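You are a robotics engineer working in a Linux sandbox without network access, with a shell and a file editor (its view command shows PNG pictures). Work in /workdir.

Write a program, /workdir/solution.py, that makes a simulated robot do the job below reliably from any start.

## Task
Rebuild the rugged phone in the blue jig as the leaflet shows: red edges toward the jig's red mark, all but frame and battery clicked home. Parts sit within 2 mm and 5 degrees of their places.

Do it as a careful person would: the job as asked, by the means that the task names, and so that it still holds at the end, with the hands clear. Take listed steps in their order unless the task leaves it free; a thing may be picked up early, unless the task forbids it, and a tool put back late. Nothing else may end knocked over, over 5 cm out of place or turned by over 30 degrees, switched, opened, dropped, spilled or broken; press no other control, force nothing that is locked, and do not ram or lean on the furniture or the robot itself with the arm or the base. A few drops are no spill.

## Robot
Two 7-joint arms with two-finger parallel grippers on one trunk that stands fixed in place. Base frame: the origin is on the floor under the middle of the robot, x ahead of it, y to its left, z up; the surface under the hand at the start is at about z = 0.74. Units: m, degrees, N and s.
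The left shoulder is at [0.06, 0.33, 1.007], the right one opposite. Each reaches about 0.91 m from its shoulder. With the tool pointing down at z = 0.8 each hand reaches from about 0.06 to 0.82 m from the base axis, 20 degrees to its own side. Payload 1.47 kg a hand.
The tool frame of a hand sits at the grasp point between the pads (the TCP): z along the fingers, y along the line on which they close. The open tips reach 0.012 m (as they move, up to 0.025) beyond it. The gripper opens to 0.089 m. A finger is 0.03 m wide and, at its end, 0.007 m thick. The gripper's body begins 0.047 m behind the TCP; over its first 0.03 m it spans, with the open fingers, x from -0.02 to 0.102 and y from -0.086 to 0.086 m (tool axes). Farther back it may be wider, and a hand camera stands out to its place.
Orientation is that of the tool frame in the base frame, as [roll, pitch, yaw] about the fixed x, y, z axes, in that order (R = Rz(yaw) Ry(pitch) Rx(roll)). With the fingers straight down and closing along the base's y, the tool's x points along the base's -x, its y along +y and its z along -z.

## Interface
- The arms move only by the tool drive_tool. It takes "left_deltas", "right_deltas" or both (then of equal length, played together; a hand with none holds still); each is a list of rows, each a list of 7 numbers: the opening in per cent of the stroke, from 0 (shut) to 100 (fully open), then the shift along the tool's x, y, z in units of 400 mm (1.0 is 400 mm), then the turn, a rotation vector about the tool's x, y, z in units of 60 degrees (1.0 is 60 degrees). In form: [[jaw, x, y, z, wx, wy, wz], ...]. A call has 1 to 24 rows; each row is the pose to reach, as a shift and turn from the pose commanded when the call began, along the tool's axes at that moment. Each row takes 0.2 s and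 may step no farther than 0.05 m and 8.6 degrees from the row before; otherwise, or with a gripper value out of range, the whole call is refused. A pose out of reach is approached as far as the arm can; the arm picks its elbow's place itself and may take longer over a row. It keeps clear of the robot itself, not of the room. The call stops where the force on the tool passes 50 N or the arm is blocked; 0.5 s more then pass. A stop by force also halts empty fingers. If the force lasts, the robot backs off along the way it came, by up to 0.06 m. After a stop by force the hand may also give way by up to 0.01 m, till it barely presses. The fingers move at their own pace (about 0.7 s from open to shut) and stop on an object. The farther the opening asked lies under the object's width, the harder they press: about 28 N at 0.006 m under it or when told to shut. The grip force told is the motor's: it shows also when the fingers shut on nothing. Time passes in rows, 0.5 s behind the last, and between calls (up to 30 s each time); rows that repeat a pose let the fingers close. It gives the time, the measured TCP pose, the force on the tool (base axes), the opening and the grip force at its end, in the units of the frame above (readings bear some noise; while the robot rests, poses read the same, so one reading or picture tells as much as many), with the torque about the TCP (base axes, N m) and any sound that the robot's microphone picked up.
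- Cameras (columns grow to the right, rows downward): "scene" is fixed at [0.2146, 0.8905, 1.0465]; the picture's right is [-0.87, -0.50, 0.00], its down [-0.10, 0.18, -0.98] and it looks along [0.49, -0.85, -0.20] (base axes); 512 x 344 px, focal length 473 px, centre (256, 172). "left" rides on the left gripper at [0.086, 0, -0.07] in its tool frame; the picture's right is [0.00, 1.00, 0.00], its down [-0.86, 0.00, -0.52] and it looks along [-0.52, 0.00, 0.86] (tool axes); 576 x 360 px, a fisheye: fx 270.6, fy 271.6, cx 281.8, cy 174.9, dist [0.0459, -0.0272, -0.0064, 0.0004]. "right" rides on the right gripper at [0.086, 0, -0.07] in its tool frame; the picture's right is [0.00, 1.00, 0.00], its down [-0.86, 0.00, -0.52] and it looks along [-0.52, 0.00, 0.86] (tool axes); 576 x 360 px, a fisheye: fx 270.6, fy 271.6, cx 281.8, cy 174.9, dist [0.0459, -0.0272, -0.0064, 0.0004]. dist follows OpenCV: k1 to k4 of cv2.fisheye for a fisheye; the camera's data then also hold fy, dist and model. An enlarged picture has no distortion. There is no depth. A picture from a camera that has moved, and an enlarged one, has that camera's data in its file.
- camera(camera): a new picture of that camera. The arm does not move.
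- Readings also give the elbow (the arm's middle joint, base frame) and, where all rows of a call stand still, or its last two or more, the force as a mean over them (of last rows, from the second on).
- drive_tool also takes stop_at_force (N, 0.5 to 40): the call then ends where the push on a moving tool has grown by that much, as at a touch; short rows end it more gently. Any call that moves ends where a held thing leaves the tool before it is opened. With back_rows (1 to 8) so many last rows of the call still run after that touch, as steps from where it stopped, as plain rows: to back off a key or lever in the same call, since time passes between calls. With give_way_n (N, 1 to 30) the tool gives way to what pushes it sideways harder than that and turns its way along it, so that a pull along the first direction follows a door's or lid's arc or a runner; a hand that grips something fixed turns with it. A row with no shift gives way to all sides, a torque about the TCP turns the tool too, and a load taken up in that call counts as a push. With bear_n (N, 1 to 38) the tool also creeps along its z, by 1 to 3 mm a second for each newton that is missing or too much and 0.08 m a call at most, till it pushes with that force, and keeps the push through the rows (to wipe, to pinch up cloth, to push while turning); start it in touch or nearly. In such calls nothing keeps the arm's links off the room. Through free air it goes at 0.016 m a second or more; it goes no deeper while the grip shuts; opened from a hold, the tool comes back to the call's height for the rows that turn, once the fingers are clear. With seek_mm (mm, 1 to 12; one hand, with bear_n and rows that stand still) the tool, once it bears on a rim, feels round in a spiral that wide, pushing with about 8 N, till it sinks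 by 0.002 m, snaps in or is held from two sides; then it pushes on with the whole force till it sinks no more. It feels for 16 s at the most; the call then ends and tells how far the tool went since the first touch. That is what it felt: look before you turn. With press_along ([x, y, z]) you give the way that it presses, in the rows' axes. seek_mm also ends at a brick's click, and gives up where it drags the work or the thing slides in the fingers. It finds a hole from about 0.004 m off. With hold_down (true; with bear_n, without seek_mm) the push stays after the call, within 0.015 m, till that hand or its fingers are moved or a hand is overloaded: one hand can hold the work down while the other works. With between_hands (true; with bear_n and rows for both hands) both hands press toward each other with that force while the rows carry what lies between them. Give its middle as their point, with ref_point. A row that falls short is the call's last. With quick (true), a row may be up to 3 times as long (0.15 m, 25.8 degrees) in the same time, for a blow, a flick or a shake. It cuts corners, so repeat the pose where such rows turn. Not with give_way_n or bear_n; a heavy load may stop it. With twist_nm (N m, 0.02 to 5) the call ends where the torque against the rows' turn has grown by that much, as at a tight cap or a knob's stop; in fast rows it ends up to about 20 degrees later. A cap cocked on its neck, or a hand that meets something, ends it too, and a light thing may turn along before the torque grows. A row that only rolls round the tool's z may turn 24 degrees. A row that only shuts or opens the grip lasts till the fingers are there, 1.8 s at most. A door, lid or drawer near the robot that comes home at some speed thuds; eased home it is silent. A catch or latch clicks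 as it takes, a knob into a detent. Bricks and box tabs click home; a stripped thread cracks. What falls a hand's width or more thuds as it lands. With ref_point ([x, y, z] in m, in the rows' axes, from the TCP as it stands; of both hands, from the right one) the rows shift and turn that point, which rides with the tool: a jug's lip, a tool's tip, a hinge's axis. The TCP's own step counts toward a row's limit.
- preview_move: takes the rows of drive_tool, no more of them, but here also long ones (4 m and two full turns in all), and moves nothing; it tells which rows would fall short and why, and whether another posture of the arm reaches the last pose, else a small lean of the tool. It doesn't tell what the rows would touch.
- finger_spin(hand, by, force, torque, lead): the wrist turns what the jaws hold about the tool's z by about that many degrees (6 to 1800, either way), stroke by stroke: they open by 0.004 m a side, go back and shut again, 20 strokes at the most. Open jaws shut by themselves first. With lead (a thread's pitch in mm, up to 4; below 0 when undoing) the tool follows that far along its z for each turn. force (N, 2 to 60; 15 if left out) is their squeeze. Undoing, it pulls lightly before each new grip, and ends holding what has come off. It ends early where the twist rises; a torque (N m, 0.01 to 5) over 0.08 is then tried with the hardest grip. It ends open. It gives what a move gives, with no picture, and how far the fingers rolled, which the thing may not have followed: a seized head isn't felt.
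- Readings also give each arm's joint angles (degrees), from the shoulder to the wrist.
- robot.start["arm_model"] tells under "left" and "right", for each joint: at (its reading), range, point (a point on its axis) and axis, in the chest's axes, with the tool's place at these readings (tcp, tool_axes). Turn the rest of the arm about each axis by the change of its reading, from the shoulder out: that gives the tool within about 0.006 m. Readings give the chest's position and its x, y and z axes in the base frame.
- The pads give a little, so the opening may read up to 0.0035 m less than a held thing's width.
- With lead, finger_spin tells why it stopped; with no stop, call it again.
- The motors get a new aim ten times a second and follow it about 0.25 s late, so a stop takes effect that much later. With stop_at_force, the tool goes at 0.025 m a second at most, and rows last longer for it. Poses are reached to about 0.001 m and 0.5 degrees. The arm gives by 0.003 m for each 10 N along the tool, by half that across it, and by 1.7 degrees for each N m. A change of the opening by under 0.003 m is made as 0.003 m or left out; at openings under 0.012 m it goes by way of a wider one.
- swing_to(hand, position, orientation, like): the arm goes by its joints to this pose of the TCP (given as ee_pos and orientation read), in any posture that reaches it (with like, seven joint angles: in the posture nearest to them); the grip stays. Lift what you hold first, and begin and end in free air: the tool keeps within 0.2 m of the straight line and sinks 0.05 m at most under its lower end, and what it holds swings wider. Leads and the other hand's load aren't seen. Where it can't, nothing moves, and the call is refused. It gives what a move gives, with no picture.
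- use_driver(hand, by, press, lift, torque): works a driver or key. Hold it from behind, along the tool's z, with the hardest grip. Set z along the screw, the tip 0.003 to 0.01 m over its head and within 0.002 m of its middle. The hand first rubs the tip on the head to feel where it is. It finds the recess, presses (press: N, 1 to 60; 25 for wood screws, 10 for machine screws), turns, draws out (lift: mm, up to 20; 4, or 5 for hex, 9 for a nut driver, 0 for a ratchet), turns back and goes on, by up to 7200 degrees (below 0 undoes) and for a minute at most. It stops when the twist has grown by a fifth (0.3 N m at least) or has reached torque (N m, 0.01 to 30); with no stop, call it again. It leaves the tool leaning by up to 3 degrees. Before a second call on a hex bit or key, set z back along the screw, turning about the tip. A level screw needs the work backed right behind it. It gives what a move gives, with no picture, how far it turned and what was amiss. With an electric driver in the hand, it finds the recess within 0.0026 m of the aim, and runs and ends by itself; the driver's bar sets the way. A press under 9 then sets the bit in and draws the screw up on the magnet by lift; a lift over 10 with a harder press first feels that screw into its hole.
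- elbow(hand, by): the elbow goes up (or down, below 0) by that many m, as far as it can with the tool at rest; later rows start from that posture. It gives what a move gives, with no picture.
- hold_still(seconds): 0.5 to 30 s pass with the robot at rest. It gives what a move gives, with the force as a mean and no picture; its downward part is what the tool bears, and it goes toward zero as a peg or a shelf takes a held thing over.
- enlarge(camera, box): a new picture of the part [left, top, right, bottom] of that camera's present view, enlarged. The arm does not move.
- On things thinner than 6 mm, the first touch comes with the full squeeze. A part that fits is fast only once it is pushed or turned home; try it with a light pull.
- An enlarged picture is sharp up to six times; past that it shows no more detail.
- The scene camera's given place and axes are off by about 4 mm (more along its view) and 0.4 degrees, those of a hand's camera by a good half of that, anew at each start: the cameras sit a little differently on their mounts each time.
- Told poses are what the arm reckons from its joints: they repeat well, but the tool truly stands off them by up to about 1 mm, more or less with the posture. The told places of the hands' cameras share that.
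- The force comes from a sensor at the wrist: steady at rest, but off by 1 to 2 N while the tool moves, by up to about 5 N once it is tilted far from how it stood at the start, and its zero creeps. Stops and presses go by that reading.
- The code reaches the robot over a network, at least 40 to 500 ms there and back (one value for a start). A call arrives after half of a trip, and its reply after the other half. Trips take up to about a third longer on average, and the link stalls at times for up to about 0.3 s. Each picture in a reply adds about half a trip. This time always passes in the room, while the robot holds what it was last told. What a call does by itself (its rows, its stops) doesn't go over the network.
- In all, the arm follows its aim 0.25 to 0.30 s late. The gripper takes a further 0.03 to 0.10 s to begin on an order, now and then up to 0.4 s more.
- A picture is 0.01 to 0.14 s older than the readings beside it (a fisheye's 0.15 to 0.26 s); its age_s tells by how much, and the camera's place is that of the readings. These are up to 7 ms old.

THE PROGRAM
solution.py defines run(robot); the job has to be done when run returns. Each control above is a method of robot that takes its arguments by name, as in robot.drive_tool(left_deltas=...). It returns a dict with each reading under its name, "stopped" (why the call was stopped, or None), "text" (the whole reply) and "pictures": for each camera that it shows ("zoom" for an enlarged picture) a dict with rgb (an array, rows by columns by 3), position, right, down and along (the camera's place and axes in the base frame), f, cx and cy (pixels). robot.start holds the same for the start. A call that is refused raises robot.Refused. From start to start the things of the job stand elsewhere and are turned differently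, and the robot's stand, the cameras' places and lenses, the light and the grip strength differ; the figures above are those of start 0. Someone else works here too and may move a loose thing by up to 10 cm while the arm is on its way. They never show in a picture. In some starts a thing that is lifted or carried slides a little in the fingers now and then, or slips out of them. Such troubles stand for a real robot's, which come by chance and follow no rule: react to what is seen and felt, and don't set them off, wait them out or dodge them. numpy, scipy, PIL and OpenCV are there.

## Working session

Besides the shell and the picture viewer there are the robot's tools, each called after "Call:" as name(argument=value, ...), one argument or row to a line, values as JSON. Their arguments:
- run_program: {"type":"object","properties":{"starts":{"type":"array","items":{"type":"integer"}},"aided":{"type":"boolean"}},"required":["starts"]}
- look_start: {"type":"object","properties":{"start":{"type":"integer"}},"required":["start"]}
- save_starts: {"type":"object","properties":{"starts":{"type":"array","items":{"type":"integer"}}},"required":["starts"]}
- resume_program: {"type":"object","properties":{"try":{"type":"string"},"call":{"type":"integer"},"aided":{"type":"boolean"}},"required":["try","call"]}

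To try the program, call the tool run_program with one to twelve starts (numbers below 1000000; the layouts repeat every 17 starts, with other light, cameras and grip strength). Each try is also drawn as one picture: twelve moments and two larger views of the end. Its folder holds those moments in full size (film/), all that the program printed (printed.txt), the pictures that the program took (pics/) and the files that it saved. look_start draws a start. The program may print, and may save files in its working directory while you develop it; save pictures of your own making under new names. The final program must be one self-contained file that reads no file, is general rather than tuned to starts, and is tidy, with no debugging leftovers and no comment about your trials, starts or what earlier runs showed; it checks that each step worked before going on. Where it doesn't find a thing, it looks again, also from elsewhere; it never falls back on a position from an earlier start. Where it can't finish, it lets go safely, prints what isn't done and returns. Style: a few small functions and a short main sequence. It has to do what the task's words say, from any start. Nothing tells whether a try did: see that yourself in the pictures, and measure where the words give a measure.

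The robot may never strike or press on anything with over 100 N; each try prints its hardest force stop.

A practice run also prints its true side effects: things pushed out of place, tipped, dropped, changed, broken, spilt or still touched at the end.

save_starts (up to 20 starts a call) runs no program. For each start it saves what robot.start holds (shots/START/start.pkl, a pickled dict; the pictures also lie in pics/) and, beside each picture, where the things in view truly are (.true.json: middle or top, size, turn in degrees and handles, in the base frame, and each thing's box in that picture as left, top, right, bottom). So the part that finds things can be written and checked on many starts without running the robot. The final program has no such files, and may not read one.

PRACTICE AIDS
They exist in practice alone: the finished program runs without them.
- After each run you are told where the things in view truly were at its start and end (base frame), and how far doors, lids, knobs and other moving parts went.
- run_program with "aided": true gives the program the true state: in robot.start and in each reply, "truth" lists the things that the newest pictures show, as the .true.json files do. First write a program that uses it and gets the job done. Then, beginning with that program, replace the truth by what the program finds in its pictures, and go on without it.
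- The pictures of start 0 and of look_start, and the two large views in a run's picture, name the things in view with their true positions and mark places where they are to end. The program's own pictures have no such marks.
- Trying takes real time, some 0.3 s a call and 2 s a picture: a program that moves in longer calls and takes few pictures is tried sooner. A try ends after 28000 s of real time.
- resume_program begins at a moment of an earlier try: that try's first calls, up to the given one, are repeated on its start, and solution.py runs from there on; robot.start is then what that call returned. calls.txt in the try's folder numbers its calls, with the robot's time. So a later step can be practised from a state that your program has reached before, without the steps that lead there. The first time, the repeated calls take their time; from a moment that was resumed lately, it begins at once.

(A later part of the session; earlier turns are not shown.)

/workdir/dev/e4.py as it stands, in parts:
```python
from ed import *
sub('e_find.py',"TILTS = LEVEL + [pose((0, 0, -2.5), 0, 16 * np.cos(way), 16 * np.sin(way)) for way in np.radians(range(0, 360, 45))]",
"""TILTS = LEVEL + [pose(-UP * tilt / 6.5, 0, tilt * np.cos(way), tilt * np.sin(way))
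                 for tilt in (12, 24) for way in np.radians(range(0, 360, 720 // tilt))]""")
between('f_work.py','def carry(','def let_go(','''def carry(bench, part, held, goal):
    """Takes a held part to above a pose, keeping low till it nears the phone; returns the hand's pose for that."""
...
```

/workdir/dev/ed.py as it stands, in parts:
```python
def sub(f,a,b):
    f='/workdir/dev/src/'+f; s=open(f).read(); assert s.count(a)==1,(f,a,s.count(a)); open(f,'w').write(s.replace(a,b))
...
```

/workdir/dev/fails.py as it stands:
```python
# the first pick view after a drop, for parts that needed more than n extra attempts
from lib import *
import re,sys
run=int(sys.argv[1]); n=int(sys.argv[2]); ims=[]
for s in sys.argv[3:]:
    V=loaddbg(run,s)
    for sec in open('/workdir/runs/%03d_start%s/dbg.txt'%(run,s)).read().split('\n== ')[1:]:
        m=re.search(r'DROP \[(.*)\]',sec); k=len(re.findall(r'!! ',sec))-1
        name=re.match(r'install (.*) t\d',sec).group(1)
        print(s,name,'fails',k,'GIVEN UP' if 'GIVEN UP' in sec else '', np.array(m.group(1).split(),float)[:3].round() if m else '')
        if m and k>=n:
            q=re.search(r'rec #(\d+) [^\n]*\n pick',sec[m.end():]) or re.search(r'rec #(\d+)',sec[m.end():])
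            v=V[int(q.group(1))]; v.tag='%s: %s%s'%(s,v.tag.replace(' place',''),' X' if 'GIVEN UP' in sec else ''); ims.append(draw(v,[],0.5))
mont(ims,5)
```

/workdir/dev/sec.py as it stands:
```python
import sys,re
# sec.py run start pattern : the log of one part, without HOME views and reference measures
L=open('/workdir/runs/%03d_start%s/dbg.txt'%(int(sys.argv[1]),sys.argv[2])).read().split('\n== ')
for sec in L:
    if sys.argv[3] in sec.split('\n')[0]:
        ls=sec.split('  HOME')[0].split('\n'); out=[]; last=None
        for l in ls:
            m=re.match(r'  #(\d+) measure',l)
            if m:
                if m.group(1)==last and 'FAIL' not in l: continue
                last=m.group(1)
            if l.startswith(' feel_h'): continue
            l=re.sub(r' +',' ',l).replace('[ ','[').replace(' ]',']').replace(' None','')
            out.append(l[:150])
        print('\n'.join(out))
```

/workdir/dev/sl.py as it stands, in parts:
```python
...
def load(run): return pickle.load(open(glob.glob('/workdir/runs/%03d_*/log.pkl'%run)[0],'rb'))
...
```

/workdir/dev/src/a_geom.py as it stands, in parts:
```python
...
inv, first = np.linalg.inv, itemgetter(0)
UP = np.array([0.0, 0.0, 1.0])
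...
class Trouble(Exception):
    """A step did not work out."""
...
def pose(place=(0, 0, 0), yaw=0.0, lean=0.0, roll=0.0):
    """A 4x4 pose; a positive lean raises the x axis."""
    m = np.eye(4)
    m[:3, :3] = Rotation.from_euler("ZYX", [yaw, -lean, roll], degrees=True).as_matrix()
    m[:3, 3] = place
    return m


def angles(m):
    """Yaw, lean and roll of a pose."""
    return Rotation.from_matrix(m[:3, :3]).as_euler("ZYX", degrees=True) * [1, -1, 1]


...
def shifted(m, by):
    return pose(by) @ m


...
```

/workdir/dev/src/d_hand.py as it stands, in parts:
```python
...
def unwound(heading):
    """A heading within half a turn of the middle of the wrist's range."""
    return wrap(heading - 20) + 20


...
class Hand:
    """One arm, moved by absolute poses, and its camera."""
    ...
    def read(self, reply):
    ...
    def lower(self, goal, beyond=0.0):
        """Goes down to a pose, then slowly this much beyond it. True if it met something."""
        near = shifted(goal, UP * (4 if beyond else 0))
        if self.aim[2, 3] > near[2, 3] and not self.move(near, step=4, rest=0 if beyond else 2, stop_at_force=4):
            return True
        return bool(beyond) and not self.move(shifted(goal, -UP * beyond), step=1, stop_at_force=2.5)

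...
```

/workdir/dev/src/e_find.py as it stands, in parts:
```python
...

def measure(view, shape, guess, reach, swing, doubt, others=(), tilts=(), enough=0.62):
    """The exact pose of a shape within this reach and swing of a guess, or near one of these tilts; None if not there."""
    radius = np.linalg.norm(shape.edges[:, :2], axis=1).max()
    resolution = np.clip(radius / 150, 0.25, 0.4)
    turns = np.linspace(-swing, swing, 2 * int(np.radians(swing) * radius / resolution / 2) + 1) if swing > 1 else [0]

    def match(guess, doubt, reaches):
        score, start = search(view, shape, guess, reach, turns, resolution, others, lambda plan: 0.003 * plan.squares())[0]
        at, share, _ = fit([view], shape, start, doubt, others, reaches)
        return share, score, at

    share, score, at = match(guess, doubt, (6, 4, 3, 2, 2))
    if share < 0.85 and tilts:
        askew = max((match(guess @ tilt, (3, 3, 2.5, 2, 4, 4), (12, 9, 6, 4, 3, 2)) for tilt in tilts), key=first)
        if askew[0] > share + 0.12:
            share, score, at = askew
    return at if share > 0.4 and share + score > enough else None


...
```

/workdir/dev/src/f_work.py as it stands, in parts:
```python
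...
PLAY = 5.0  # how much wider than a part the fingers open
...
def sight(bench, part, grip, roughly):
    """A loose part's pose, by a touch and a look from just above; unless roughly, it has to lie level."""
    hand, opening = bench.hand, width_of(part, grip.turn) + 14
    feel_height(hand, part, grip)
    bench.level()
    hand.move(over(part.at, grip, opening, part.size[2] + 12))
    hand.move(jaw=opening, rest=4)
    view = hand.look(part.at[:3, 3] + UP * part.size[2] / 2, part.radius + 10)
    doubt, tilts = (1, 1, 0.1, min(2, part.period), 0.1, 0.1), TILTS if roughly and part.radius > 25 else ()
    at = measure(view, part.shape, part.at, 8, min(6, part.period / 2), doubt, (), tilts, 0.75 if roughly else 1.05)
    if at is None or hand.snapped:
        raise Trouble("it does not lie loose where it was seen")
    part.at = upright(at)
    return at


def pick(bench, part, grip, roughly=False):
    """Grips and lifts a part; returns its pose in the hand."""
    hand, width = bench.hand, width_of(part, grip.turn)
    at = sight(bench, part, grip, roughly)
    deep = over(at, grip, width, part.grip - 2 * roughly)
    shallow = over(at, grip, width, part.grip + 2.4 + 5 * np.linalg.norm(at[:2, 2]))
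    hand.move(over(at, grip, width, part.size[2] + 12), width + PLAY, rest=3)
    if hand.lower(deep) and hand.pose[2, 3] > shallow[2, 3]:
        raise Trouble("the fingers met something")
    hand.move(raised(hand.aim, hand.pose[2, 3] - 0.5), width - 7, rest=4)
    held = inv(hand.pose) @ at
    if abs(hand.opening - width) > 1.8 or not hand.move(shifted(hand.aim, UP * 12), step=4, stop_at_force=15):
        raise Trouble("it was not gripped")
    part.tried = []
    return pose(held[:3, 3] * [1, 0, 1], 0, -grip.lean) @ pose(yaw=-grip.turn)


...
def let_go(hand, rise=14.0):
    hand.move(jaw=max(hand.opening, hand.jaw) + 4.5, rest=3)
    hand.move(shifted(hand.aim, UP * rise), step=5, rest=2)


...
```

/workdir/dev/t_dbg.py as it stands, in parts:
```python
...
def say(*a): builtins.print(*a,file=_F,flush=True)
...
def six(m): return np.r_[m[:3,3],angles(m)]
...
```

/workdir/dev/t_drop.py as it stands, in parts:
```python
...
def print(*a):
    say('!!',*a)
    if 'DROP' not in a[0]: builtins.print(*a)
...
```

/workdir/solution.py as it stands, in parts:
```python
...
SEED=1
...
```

```bash
cd /workdir/dev; python sec.py 47 16 'small shield' | sed -n '/DROP/,$p' | cut -c1-140 | head -20; echo; python sec.py 47 16 'lens cover' | sed -n '/DROP/,$p' | cut -c1-140| head -24; echo;  python sec.py 47 16 'hatch' | sed -n '/DROP/,$p' | cut -c1-140| head -60
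```

```text
 DROP [51.3 2.8 10.71 -0.26 0.01 0.]
!! small shield: DROP
 rec #140 0.14 [522. 269. 763. 91.]
 rec all 0.26 [536. 366. 751. 56.] | 0.20 [521. 249. 751. 89.]
 rec #157 0.22 [536. 366. 751. 53.]
 rec #158 0.24 [521. 249. 751. 90.]
 loosen small shield t1208 J [-46. -39. 56. 144. 48. 35. -22.]
 rec #159 0.14 [525. 267. 763. 92.]
 rec #160 0.13 [523. 269. 763. 92.]
 stereo #160 4295 54 68 54 68 | 29 28 1 38 | 1 20 5 20
 stage small shield t1213 J [-60. -23. 59. 136. 40. 29. -28.] Grip(turn=180, lean=20)
 pick small shield t1216 J [-32. -59. 44. 158. 50. 46. -23.] Grip(turn=180, lean=20)
 t1232 [522.4 262.1 785.7 -89.1 20. -0.1] F [-0.1 -0.1 0.7] w0.0 touch
 z 753.62
 #162 measure FAILED 0.17 0.20
!! small shield: it does not lie loose where it was seen
 rec #163 0.22 [521. 249. 754. 92.]
!! small shield: TEST: no more surveys
!! GIVEN UP small shield


 DROP [60.88 -11.5 19.06 -0.36 0.01 0.]
!! lens cover: DROP
 rec #244 0.26 [550. 356. 771. 43.]
 rec all 0.48 [549. 358. 751. 45.]
 rec #261 0.49 [550. 358. 751. 44.]
 loosen lens cover t2011 J [-56. -26. 51. 140. 44. 31. -36.]
 rec #262 0.36 [550. 357. 751. 48.]
 rec #263 0.46 [550. 358. 751. 41.]
 stereo #263 5127 28 58 28 58 | 4 22 37 44 | 2 32 2 24
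 stage lens cover t2017 J [-70. -9. 60. 130. 28. 26. -30.] Grip(turn=180, lean=45)
 pick lens cover t2020 J [-34. -60. 45. 158. 52. 48. -24.] Grip(turn=180, lean=45)
 t2038 [554.1 362.1 781.5 -135.9 45.2 0.1] F [-0.2 -0.3 0.5] w0.0 touch
 z 749.54
 #265 measure [550.56 358.1 749.54 44.47 0. -0.] d [1.13 -0.35 0. 0.52] 0.48 0.45
 t2045 [555.8 362.7 780.3 -135.4 45.2 0.2] F [-0.1 -0.3 -0.1] w41.2 touch
!! lens cover: it was not gripped
 rec #266 0.51 [547. 360. 750. 46.]
!! lens cover: TEST: no more surveys
!! GIVEN UP lens cover


 DROP [110.11 -160.05 -7.98 -1.86 0.01 0.]
!! card hatch: DROP
 rec #298 0.69 [701. 382. 744. 82.]
 loosen card hatch t2321 J [-23. -1. 18. 127. 6. 23. -9.]
 rec #299 0.66 [701. 382. 744. 81.]
 rec #300 0.56 [701. 382. 744. 81.]
 stereo #300 2136 0 20 0 20 | 3 0 0 8 | 0 2 0 0
 pick card hatch t2326 J [-21. 0. 9. 125. 14. 25. -22.] Grip(turn=180.0, lean=0.0)
 t2342 [702.3 382.7 772.2 -97.4 -0.3 0.] F [-0.5 0.1 1.2] w0.0 touch
 z 744.10
 #301 measure FAILED 0.35 0.38
!! card hatch: it does not lie loose where it was seen
 rec #302 0.65 [701. 382. 744. 81.]
 loosen card hatch t2358 J [-26. -1. 20. 127. 8. 24. -12.]
 rec #303 0.66 [701. 382. 744. 83.]
 rec #304 0.56 [701. 382. 744. 83.]
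 stereo #304 1921 1 10 1 10 | 1 1 0 5 | 1 1 1 1
 stage card hatch t2363 J [-24. 1. 13. 124. 14. 25. -23.] Grip(turn=180, lean=20)
 pick card hatch t2367 J [-12. -48. 27. 161. 24. 35. -4.] Grip(turn=180, lean=20)
 t2388 [700.9 376.5 775.6 -98.5 20.1 0.] F [-0.5 0. 0.7] w0.0 touch
 z 743.72
 #306 measure FAILED 0.39 0.34
!! card hatch: it does not lie loose where it was seen
 rec #307 0.69 [701. 382. 744. 83.]
 loosen card hatch t2404 J [-15. -1. 9. 127. 8. 23. -12.]
 rec #308 0.68 [701. 382. 744. 82.]
 rec #309 0.58 [702. 382. 744. 82.]
 stereo #309 2133 1 12 1 12 | 1 1 1 8 | 0 1 1 1
 stage card hatch t2410 J [-14. 1. 2. 124. 14. 25. -23.] Grip(turn=180.0, lean=0.0)
 pick card hatch t2414 J [-5. -46. 20. 162. 14. 33. 3.] Grip(turn=180.0, lean=0.0)
 t2435 [701.6 381.9 772.5 -97. -0.1 0.2] F [-0.5 0.2 1.1] w0.0 touch
 z 744.40
 #311 measure FAILED 0.37 0.38
!! card hatch: it does not lie loose where it was seen
 rec #312 0.70 [701. 382. 744. 82.]
 loosen card hatch t2450 J [-12. -1. 6. 127. 8. 23. -12.]
 rec #313 0.67 [701. 381. 744. 84.]
 rec #314 0.58 [701. 382. 744. 84.]
 stereo #314 1955 1 10 1 10 | 0 0 0 3 | 0 0 0 0
 stage card hatch t2456 J [-11. 1. -1. 124. 14. 25. -23.] Grip(turn=0, lean=20)
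 pick card hatch t2460 J [-4. -46. 18. 162. 12. 33. 4.] Grip(turn=0, lean=20)
 t2481 [702.5 387.1 775.5 82.1 20.4 -0.1] F [0.3 -0.2 1.4] w0.0 touch
 z 743.62
 #316 measure [701.61 382.21 743.62 84.25 0. -0.] d [0.64 -0.19 0. 2.08] 0.43 0.48
 held [-15.24 0. -24.64 0. -20. 0.] w34.0
 t2507 [387.1 211.5 776. 82. 20.1 -0.] F [0.1 -0.5 1.5] w34.0 touch
 rec #317 0.75 [385. 204. 740. 81.]
 loosen card hatch t2521 J [-12. -58. 38. 161. 32. 43. 1.]
 rec #318 0.80 [386. 204. 744. 83.]
 rec #319 0.79 [385. 204. 744. 83.]
 stereo #319 122 0 0 0 0 | 0 0 0 0 | 0 0 0 0
 pick card hatch t2527 J [-22. -39. 35. 154. 30. 31. -10.] Grip(turn=0.0, lean=0.0)
 t2542 [384.7 203.6 773. 81.3 0.1 0.3] F [-0.7 -0.4 1.4] w0.0 touch
 z 744.90
 #320 measure [386.36 204.84 744.88 82.43 0.01 -0.] d [1.14 -0.83 -0.02 1.14] 0.78 0.93
 held [-0.26 0. -25.12 0. -0. 0.] w34.0
 place card hatch t2553 J [-67. -27. 94. 150. 47. 38. 69.]
 #321 measure [523.27 214.51 779.6 90.06 0.27 0.25] d [-0.31 0.9 0.02 -0.04] 0.62 0.80
 miss 1.32 [-0.48 1.17 7.31 -0.23 0.35 0.26]
 t2567 [525.4 215.2 798. 90.6 -0. 0.] F [-0.7 -0.3 1.5] w34.0 touch
```

```bash
cd /workdir/runs; for d in 02[058]_start* 03[34]_start* 040_start* 043_start*; do f=$d/dbg.txt; [ -f $f ] || continue; grep -q DROP $f && continue; awk -v d=$d '/^== /{p=$3" "$4} /held thing left/{l=$0; getline a; getline b; gsub(/ +/," ",l); gsub(/ +/," ",b); print d, p, substr(l,1,44), "|", substr(b,1,60)}' $f; done; python - <<'E'
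import json,glob
print(json.load(open(sorted(glob.glob('/workdir/shots/0/pics/*.true.json'))[0]))['things'][0])
E
```

```text
020_start4 logic board  t196 [524.7 253.2 797.1 89.7 -0. 0.1] F [-0 |  press logic board t202 J [ 38. 17. -29. 128. 14. 38. 89.]
020_start4 logic board  t263 [526.1 253.8 783.4 88.3 -0.2 0.2] F [0 |  rec #36 0.63 [525. 254. 760. 90.]
025_start14 thick battery  t1183 [806.1 19. 818.4 1.6 32.5 -1.5] F [0. |  rec #104 0.78 [808. 29. 745. 90.]
028_start13 screen frame  t107 [636.5 182.6 818. 86.9 -0. 0. ] F [ 0. |  rec #23 0.78 [637. 184. 745. 88.]
033_start1 thick battery  t701 [437.2 181.4 804.8 89. -0.2 0.2] F [-0 |  rec #82 0.81 [435. 181. 745. 88.]
033_start12 screen frame  t113 [663.7 217.4 793.1 22.5 0.1 -0.2] F [  |  rec #23 0.73 [671. 220. 751. 8.]
033_start12 screen frame  t142 [624.5 210. 793.5 90.5 -0. -0.1] F [0. |  rec #25 0.79 [633. 218. 751. 74.]
034_start31 card hatch  t1405 [478.6 177.9 809.6 91.2 -0.1 0.1] F [ |  rec #116 0.82 [480. 180. 744. 88.]
040_start2 thick battery  t971 [698.3 59.5 792.2 1.1 20.3 -0. ] F [-1 |  rec #83 0.83 [709. 49. 744. 89.]
040_start2 thick battery  t1082 [465.6 187.5 791.4 89.8 -0.3 0.3] F [ |  rec #89 0.84 [445. 188. 744. 91.]
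040_start23 main camera  t506 [488.1 429.5 790.1 -0.9 0.3 -0.1] F [- |  rec #54 0.68 [490. 431. 752. 90.]
040_start23 small shield  t699 [562.8 350.1 791.5 -90.7 -0. 0.2] F [  |  rec #66 0.63 [571. 367. 744. 87.]
040_start37 screen frame  t138 [629.3 201.4 774.7 88. -0. 0.1] F [-0. |  rec #23 0.83 [630. 200. 740. 89.]
040_start37 screen frame  t176 [560.5 206.2 789.6 89.7 -0. -0.2] F [- |  rec #25 0.74 [595. 202. 751. 89.]
040_start37 thick battery  t1043 [635.4 100.3 792. 96.8 0.1 0. ] F [ 0 |  rec #85 0.80 [663. 84. 744. 98.]
040_start37 thick battery  t1186 [424.6 190.4 791.1 90.5 -0.3 0.2] F [ |  rec #94 0.81 [399. 185. 744. 86.]
040_start37 back shell  t1292 [674.4 197. 790.5 98.9 -0.3 -0.2] F [ |  rec #101 0.72 [695. 197. 744. 103.]
040_start5 large shield  t574 [590.6 422.9 791.9 -93.4 -0. 0.2] F [  |  rec #56 0.64 [590. 427. 745. 87.]
040_start5 thick battery  t926 [429.2 228.5 791.5 86.2 -0.2 0. ] F [  |  rec #82 0.82 [425. 227. 744. 87.]
{'name': 'screen frame', 'centre': [0.678, 0.17, 0.744], 'size': [0.148, 0.06, 0.008], 'yaw': -92.0, 'tilt': 0, 'foot_top_z': [0.74, 0.748], 'box': [153, 220, 228, 248]}
```

```bash
cd /workdir/dev; cat > /tmp/e.py <<'E'
import sys; sys.path.insert(0,'/workdir/dev')
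from ed import *
sub('e_find.py','''def measure(view, shape, guess, reach, swing, doubt, others=(), tilts=(), enough=0.62):
    """The exact pose of a shape within this reach and swing of a guess, or near one of these tilts; None if not there."""
''','''def measure(view, shape, guess, reach, swing, doubt, others=(), tilts=(), enough=(0.4, 0.62)):
    """The exact pose of a shape within this reach and swing of a guess, or near one of these tilts.

    None unless enough of its edges fit: a least share, and a least sum of that share and the search's score.
    """
''')
sub('e_find.py','share > 0.4 and share + score > enough','share > enough[0] and share + score > enough[1]')
sub('f_work.py','0.75 if roughly else 1.05','(0.25, 0.62) if roughly else (0.4, 1.05)')
sub('f_work.py','width + PLAY, rest=3','width + PLAY + 2 * roughly, rest=3')
E
python /tmp/e.py; cat > t_drop.py <<'E'


import random
_rng=random.Random(); _done=set(); SEED=2; WHO=lambda part: True
_carry=carry
def carry(bench,part,held,goal):
    h=bench.hand
    if not _done: _rng.seed(int(bench.white[0]*1000)+SEED); _done.add(0)
    if part.name not in _done and WHO(part):
        _done.add(part.name); there=goal@inv(held); d=np.linalg.norm((there-h.aim)[:2,3]); r=_rng.uniform(0,d); c=there[:2,3].copy()
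        _move=Hand.move
        def move(self,goal=None,jaw=None,step=40.0,rest=0,**o):
            a,b=self.aim[:2,3],goal[:2,3]; da,db=np.linalg.norm(a-c),np.linalg.norm(b-c)
            if db<r:
                Hand.move=_move
                k=np.clip((da-r)/max(da-db,1e-6),0,1); yaw=self.heading+k*(unwound(angles(goal)[0])-self.heading)
                _move(self,pose((*(a+k*(b-a)),goal[2,3]),yaw,angles(goal)[1]),jaw,step,1)
                self.lower(shifted(self.aim,-UP*4),beyond=50); self.move(shifted(self.aim,UP*1.5)); let_go(self)
                raise Trouble('DROP')
            return _move(self,goal,jaw,step,rest,**o)
        Hand.move=move
        try: return _carry(bench,part,held,goal)
        finally:
            Hand.move=_move; say('  DROP',six(inv(bench.jig.at)@part.at))
    return _carry(bench,part,held,goal)
def print(*a):
    say('!!',*a)
    if 'DROP' not in a[0]: builtins.print(*a)
_pers=persist
def persist(bench,part,step):
    try: _pers(bench,part,step)
    except Trouble:
        say('!! GIVEN UP',part.name); builtins.print('GIVEN UP',part.name)
        if part.radius>25: raise
_PART=[None]; _inst=install
def install(bench,part):
    _PART[0]=part; return _inst(bench,part)
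_lk=Hand.look
def look(self,place,radius):
    rb=self.robot; en=rb.enlarge
    class R:
        def __getattr__(s,n): return getattr(rb,n)
        def enlarge(s,**k):
            r=en(**k); R.last=r; return r
    self.robot=R()
    try: v=_lk(self,place,radius)
    finally: self.robot=rb
    T=R.last.get('truth') or []
    if isinstance(T,dict): T=T.get('things') or sum((x if isinstance(x,list) else x.get('things',[]) for x in T.values() if isinstance(x,(list,dict))),[])
    p=_PART[0]
    for t in T:
        if p is not None and t.get('name')==p.name and p.name in _done:
            if t.get('tilt',0)>4 and t['tilt']!=getattr(p,'tilt',0): say('  TRUE tilt',t['tilt'],t['centre']); p.tilt=t['tilt']
            if t.get('tilt',0)>60 and not self.holds: p.searches=9; raise Trouble('TEST: tumbled')
    return v
Hand.look=look
E
./mk.sh t_dbg.py t_drop.py
```

```text
(no output)
```

Call:
run_program(
  starts=[3,7,13,16],
  aided=true,
)

```text
start 3: the program ran to its end; ended at 4338 s after 2299 calls; force stops 0; side effects: none; picture: runs/048_start3/film.png
truly, at the start (base frame, m): screen frame middle [0.628, 0.201, 0.744], turned -92.0 degrees; thick battery middle [0.692, 0.048, 0.755], turned -83.0 degrees; logic board middle [0.518, 0.028, 0.753], turned -83.0 degrees; charging board middle [0.603, 0.038, 0.753], turned -83.0 degrees; main camera middle [0.484, 0.419, 0.754], turned -96.0 degrees; wide camera middle [0.479, 0.367, 0.754], turned -96.0 degrees; earpiece middle [0.54, 0.413, 0.754], turned -96.0 degrees; large shield middle [0.535, 0.362, 0.753], turned -96.0 degrees; small shield middle [0.596, 0.407, 0.753], turned -96.0 degrees; loudspeaker middle [0.59, 0.356, 0.754], turned -96.0 degrees; vibration motor middle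 [0.652, 0.401, 0.754], turned -96.0 degrees; back shell middle [0.721, 0.193, 0.747], turned -81.0 degrees; lens cover middle [0.646, 0.35, 0.753], turned -96.0 degrees; finger sensor middle [0.707, 0.396, 0.753], turned -96.0 degrees; card hatch middle [0.702, 0.344, 0.753], turned -96.0 degrees; microscope head middle [0.564, -0.085, 0.8], turned -90.0 degrees
truly, at the end (base frame, m): screen frame middle [0.525, 0.21, 0.756], turned -90.0 degrees; thick battery middle [0.525, 0.2, 0.762], turned -90.0 degrees; logic board middle [0.525, 0.254, 0.761], turned -90.0 degrees; charging board middle [0.525, 0.155, 0.761], turned -90.0 degrees; main camera middle [0.539, 0.267, 0.765], turned -89.0 degrees; wide camera middle [0.522, 0.267, 0.765], turned -90.0 degrees; earpiece middle [0.508, 0.267, 0.765], turned -90.0 degrees; large shield middle [0.536, 0.242, 0.764], turned -90.0 degrees; small shield middle [0.51, 0.242, 0.764], turned -89.0 degrees; loudspeaker middle [0.579, 0.299, 0.743], turned -162.0 degrees; back shell middle [0.525, 0.21, 0.765], turned -90.0 degrees; lens cover middle [0.531, 0.267, 0.774], turned -89.0 degrees; finger sensor middle [0.525, 0.236, 0.774], turned -90.0 degrees; card hatch middle [0.525, 0.164, 0.774], turned -90.0 degrees; eyepiece middle [0.34, -0.274, 0.765], turned -90.0 degrees; eyepiece middle [0.34, -0.334, 0.765], turned -90.0 degrees
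screen frame: it was not gripped
screen frame: it does not lie loose where it was seen
logic board: it does not lie loose where it was seen
charging board: it does not lie loose where it was seen
charging board: it does not lie loose where it was seen
charging board: the hand was stopped on its way
charging board: it does not lie loose where it was seen
charging board: it does not lie loose where it was seen
earpiece: the fingers met something
large shield: it was not gripped
vibration motor: TEST: tumbled
GIVEN UP vibration motor
loudspeaker: the fingers met something
loudspeaker: it was not gripped
loudspeaker: the fingers met something
loudspeaker: the fingers met something
loudspeaker: the fingers met something
loudspeaker: the fingers met something
loudspeaker: the fingers met something
GIVEN UP loudspeaker
thick battery: it does not lie loose where it was seen
thick battery: the hand was stopped on its way

start 7: the program ran to its end; ended at 3350 s after 1684 calls; force stops 0; side effects: none; picture: runs/048_start7/film.png
truly, at the start (base frame, m): screen frame middle [0.646, 0.206, 0.744], turned 87.0 degrees; thick battery middle [0.709, 0.039, 0.755], turned -91.0 degrees; logic board middle [0.534, 0.041, 0.753], turned -91.0 degrees; charging board middle [0.619, 0.04, 0.753], turned -91.0 degrees; main camera middle [0.502, 0.411, 0.754], turned -91.0 degrees; wide camera middle [0.501, 0.359, 0.754], turned -91.0 degrees; earpiece middle [0.558, 0.41, 0.754], turned -91.0 degrees; large shield middle [0.557, 0.358, 0.753], turned -91.0 degrees; small shield middle [0.614, 0.409, 0.753], turned -91.0 degrees; loudspeaker middle [0.613, 0.357, 0.754], turned -91.0 degrees; vibration motor middle [0.67, 0.407, 0.754], turned -91.0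 degrees; back shell middle [0.728, 0.213, 0.747], turned -91.0 degrees; lens cover middle [0.669, 0.356, 0.753], turned -91.0 degrees; finger sensor middle [0.726, 0.406, 0.753], turned -91.0 degrees; card hatch middle [0.725, 0.354, 0.753], turned -91.0 degrees; microscope head middle [0.564, -0.085, 0.8], turned -90.0 degrees
truly, at the end (base frame, m): screen frame middle [0.525, 0.21, 0.756], turned -90.0 degrees; thick battery middle [0.525, 0.199, 0.762], turned -90.0 degrees; logic board middle [0.525, 0.254, 0.761], turned -90.0 degrees; charging board middle [0.525, 0.155, 0.761], turned -90.0 degrees; main camera middle [0.537, 0.324, 0.745], turned -91.0 degrees; wide camera middle [0.522, 0.267, 0.765], turned -90.0 degrees; large shield middle [0.536, 0.242, 0.764], turned -90.0 degrees; small shield middle [0.51, 0.242, 0.764], turned -90.0 degrees; loudspeaker middle [0.536, 0.155, 0.765], turned -89.0 degrees; back shell middle [0.525, 0.21, 0.765], turned -90.0 degrees; lens cover middle [0.531, 0.267, 0.774], turned -90.0 degrees; finger sensor middle [0.525, 0.236, 0.774], turned -90.0 degrees; card hatch middle [0.524, 0.164, 0.774], turned -90.0 degrees; eyepiece middle [0.34, -0.274, 0.765], turned -90.0 degrees; eyepiece middle [0.34, -0.334, 0.765], turned -90.0 degrees; stage clip middle [0.324, -0.216, 0.759], turned 180.0 degrees
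screen frame: it does not lie loose where it was seen
logic board: it does not lie loose where it was seen
charging board: the fingers met something
charging board: the fingers met something
charging board: the fingers met something
wide camera: the fingers met something
main camera: it was not gripped
main camera: TEST: tumbled
GIVEN UP main camera
large shield: the fingers met something
loudspeaker: it does not lie loose where it was seen

start 13: the program ran to its end; ended at 3439 s after 1691 calls; force stops 0; side effects: none; picture: runs/048_start13/film.png
truly, at the start (base frame, m): screen frame middle [0.636, 0.182, 0.744], turned -93.0 degrees; thick battery middle [0.616, 0.034, 0.755], turned -89.0 degrees; logic board middle [0.441, 0.03, 0.753], turned -89.0 degrees; charging board middle [0.526, 0.032, 0.753], turned -89.0 degrees; main camera middle [0.491, 0.395, 0.754], turned -83.0 degrees; wide camera middle [0.497, 0.344, 0.754], turned -83.0 degrees; earpiece middle [0.546, 0.403, 0.754], turned -83.0 degrees; large shield middle [0.553, 0.351, 0.753], turned -83.0 degrees; small shield middle [0.602, 0.41, 0.753], turned -83.0 degrees; loudspeaker middle [0.609, 0.358, 0.754], turned -83.0 degrees; vibration motor middle [0.657, 0.417, 0.754], turned -83.0 degrees; back shell middle [0.732, 0.2, 0.747], turned -92.0 degrees; lens cover middle [0.664, 0.365, 0.753], turned -83.0 degrees; finger sensor middle [0.713, 0.424, 0.753], turned -83.0 degrees; card hatch middle [0.72, 0.372, 0.753], turned -83.0 degrees; microscope head middle [0.564, -0.085, 0.8], turned -90.0 degrees
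truly, at the end (base frame, m): screen frame middle [0.525, 0.21, 0.756], turned -90.0 degrees; thick battery middle [0.525, 0.199, 0.762], turned -90.0 degrees; logic board middle [0.525, 0.254, 0.761], turned -90.0 degrees; charging board middle [0.525, 0.155, 0.761], turned -90.0 degrees; main camera middle [0.539, 0.267, 0.765], turned -90.0 degrees; wide camera middle [0.522, 0.267, 0.765], turned -91.0 degrees; earpiece middle [0.508, 0.267, 0.765], turned -90.0 degrees; large shield middle [0.536, 0.242, 0.764], turned -91.0 degrees; small shield middle [0.435, 0.202, 0.742], turned -86.0 degrees; loudspeaker middle [0.589, 0.239, 0.743], turned -116.0 degrees; back shell middle [0.525, 0.21, 0.765], turned -90.0 degrees; lens cover middle [0.531, 0.267, 0.774], turned -90.0 degrees; finger sensor middle [0.525, 0.236, 0.774], turned -76.0 degrees; card hatch middle [0.525, 0.164, 0.774], turned -90.0 degrees; eyepiece middle [0.34, -0.274, 0.765], turned -90.0 degrees; eyepiece middle [0.34, -0.334, 0.765], turned -90.0 degrees
screen frame: it does not lie loose where it was seen
screen frame: it lies beside its seat
charging board: it does not lie loose where it was seen
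small shield: the hand was stopped on its way
small shield: TEST: tumbled
GIVEN UP small shield
loudspeaker: TEST: tumbled
GIVEN UP loudspeaker
back shell: it does not lie loose where it was seen
back shell: it does not lie loose where it was seen
back shell: it does not lie loose where it was seen
back shell: it does not lie loose where it was seen
back shell: it does not lie loose where it was seen

start 16: the program ran to its end; ended at 5119 s after 2396 calls; force stops 0; side effects: none; picture: runs/048_start16/film.png
truly, at the start (base frame, m): screen frame middle [0.388, 0.239, 0.744], turned 96.0 degrees; thick battery middle [0.631, 0.069, 0.755], turned -90.0 degrees; logic board middle [0.456, 0.069, 0.753], turned -90.0 degrees; charging board middle [0.541, 0.069, 0.753], turned -90.0 degrees; main camera middle [0.503, 0.469, 0.754], turned -92.0 degrees; wide camera middle [0.502, 0.417, 0.754], turned -92.0 degrees; earpiece middle [0.559, 0.467, 0.754], turned -92.0 degrees; large shield middle [0.558, 0.415, 0.753], turned -92.0 degrees; small shield middle [0.615, 0.465, 0.753], turned -92.0 degrees; loudspeaker middle [0.614, 0.413, 0.754], turned -92.0 degrees; back shell middle [0.691, 0.222, 0.747], turned -5.0 degrees; lens cover middle [0.67, 0.412, 0.753], turned -92.0 degrees; card hatch middle [0.726, 0.41, 0.753], turned -92.0 degrees; microscope head middle [0.564, -0.035, 0.8], turned -90.0 degrees; screw pot middle [0.506, 0.547, 0.752], turned -90.0 degrees; pot lid middle [0.475, 0.6, 0.744], turned -90.0 degrees
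truly, at the end (base frame, m): screen frame middle [0.525, 0.26, 0.756], turned -90.0 degrees; thick battery middle [0.525, 0.249, 0.762], turned -90.0 degrees; logic board middle [0.525, 0.304, 0.761], turned -90.0 degrees; charging board middle [0.525, 0.205, 0.761], turned -90.0 degrees; main camera middle [0.539, 0.317, 0.765], turned -89.0 degrees; wide camera middle [0.522, 0.317, 0.765], turned -89.0 degrees; earpiece middle [0.531, 0.352, 0.751], turned -66.0 degrees; large shield middle [0.536, 0.292, 0.764], turned -89.0 degrees; small shield middle [0.51, 0.292, 0.764], turned -90.0 degrees; loudspeaker middle [0.536, 0.205, 0.765], turned -90.0 degrees; back shell middle [0.525, 0.26, 0.765], turned -90.0 degrees; lens cover middle [0.531, 0.317, 0.774], turned -89.0 degrees; card hatch middle [0.525, 0.214, 0.774], turned -90.0 degrees; eyepiece middle [0.34, -0.284, 0.765], turned -90.0 degrees; eyepiece middle [0.34, -0.224, 0.765], turned -90.0 degrees; pillar cap middle [0.255, -0.27, 0.748], turned -90.0 degrees
charging board: it does not lie loose where it was seen
charging board: it does not lie loose where it was seen
earpiece: TEST: tumbled
GIVEN UP earpiece
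large shield: it was not gripped
small shield: it does not lie loose where it was seen
small shield: it does not lie loose where it was seen
small shield: it does not lie loose where it was seen
small shield: it does not lie loose where it was seen
small shield: it does not lie loose where it was seen
small shield: it does not lie loose where it was seen
loudspeaker: it does not lie loose where it was seen
back shell: it does not lie loose where it was seen
finger sensor: it was not gripped
finger sensor: the fingers met something
finger sensor: the fingers met something
finger sensor: the fingers met something
finger sensor: it was not gripped
finger sensor: the fingers met something
finger sensor: the fingers met something
finger sensor: the fingers met something
finger sensor: the fingers met something
finger sensor: the fingers met something
finger sensor: it was not gripped
finger sensor: it was not gripped
finger sensor: the fingers met something
GIVEN UP finger sensor
card hatch: it does not lie loose where it was seen
card hatch: it was not gripped
card hatch: the fingers met something
```

```bash
cd /workdir/dev; python fails.py 48 2 3 7 13 16 | awk '$0!~/fails (0|-1|1) /'
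```

```text
3 screen frame fails 2  [ -6. -69.  -8.]
3 charging board fails 5  [-127.  -49.   -8.]
3 vibration motor fails 2 GIVEN UP [ 54. -49.  -8.]
3 loudspeaker fails 8 GIVEN UP [ 76. -49.  -8.]
3 thick battery fails 2  [-125. -128.   -8.]
7 charging board fails 3  [-114.  -49.   -8.]
7 main camera fails 3 GIVEN UP [ 67. -12.   9.]
13 screen frame fails 2  [ 1. -5. -1.]
13 small shield fails 3 GIVEN UP [164. -59.  -8.]
13 loudspeaker fails 2 GIVEN UP [ 32. -43.  -8.]Traceback (most recent call last):
  File "/workdir/dev/fails.py", line 13, in <module>
    v=V[int(q.group(1))]; v.tag='%s: %s%s'%(s,v.tag.replace(' place',''),' X' if 'GIVEN UP' in sec else ''); ims.append(draw(v,[],0.5))
            ^^^^^^^
AttributeError: 'NoneType' object has no attribute 'group'
```

View /tmp/a.png

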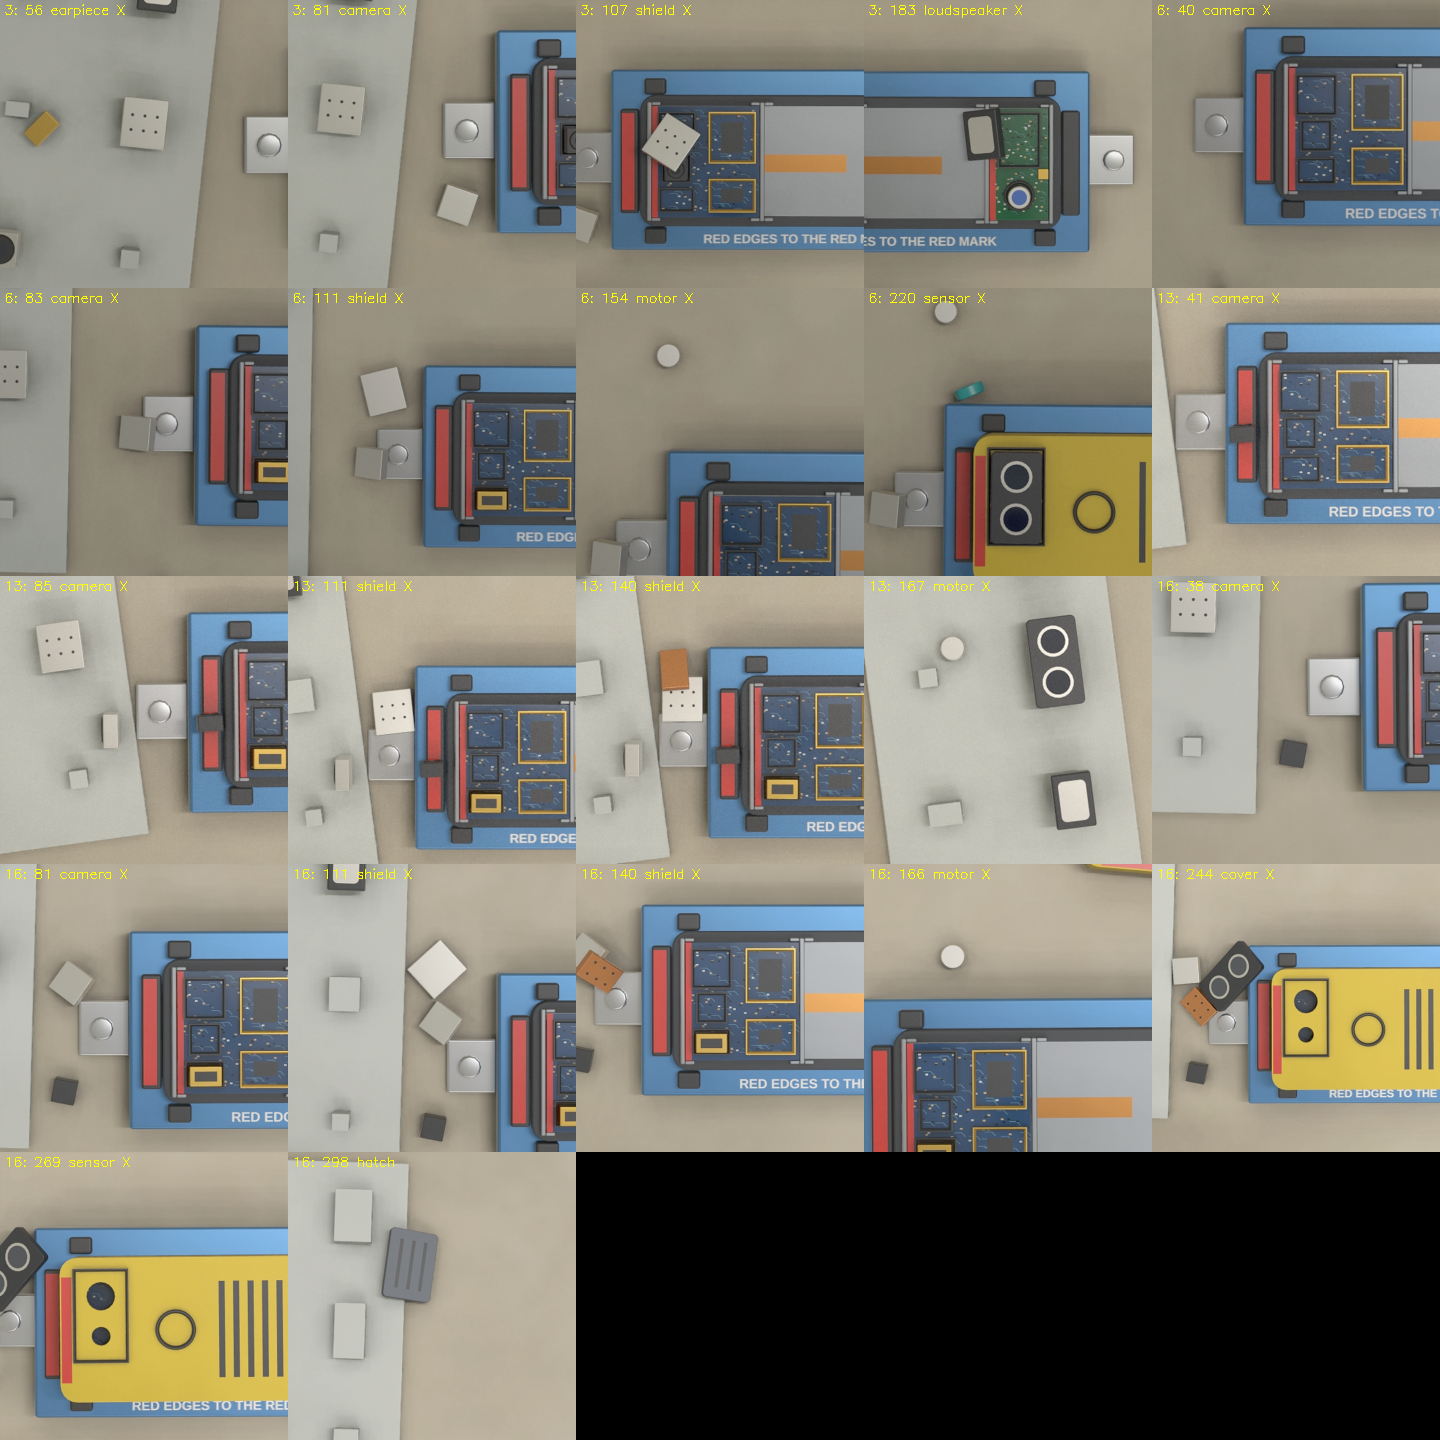

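```bash
cd /workdir/dev; python - <<'E'
s=open('fails.py').read()
s=s.replace("            v=V[int(q.group(1))]","            if not q: continue\n            v=V[int(q.group(1))]")
s=s.replace("print(s,name,","if k>=n: print(s,name,").replace("'GIVEN UP' if 'GIVEN UP' in sec else '', np","'GIVEN UP' if 'GIVEN UP' in sec else '', re.findall(r'TRUE tilt (\\d+)',sec), np")
open('fails.py','w').write(s)
E
python fails.py 48 2 3 7 13 16
```

```text
3 screen frame fails 2  [] [ -6. -69.  -8.]
3 charging board fails 5  ['10', '9'] [-127.  -49.   -8.]
3 vibration motor fails 2 GIVEN UP ['180'] [ 54. -49.  -8.]
3 loudspeaker fails 8 GIVEN UP ['50'] [ 76. -49.  -8.]
3 thick battery fails 2  ['12'] [-125. -128.   -8.]
7 charging board fails 3  [] [-114.  -49.   -8.]
7 main camera fails 3 GIVEN UP ['30', '31', '90'] [ 67. -12.   9.]
13 screen frame fails 2  [] [ 1. -5. -1.]
13 small shield fails 3 GIVEN UP ['180'] [164. -59.  -8.]
13 loudspeaker fails 2 GIVEN UP ['180'] [ 32. -43.  -8.]
13 back shell fails 5  ['23', '21', '16', '15', '21', '15', '21', '14', '13'] [ -2. -44.  -8.]
16 charging board fails 2  ['37', '17', '16'] [-88.  -4.  -8.]
16 earpiece fails 2 GIVEN UP ['173'] [73. 11. -1.]
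16 small shield fails 6  ['44'] [69. -8.  9.]
16 finger sensor fails 14 GIVEN UP ['51', '42'] [ 163. -157.   -8.]
16 card hatch fails 3  [] [29. 16. 19.]
```

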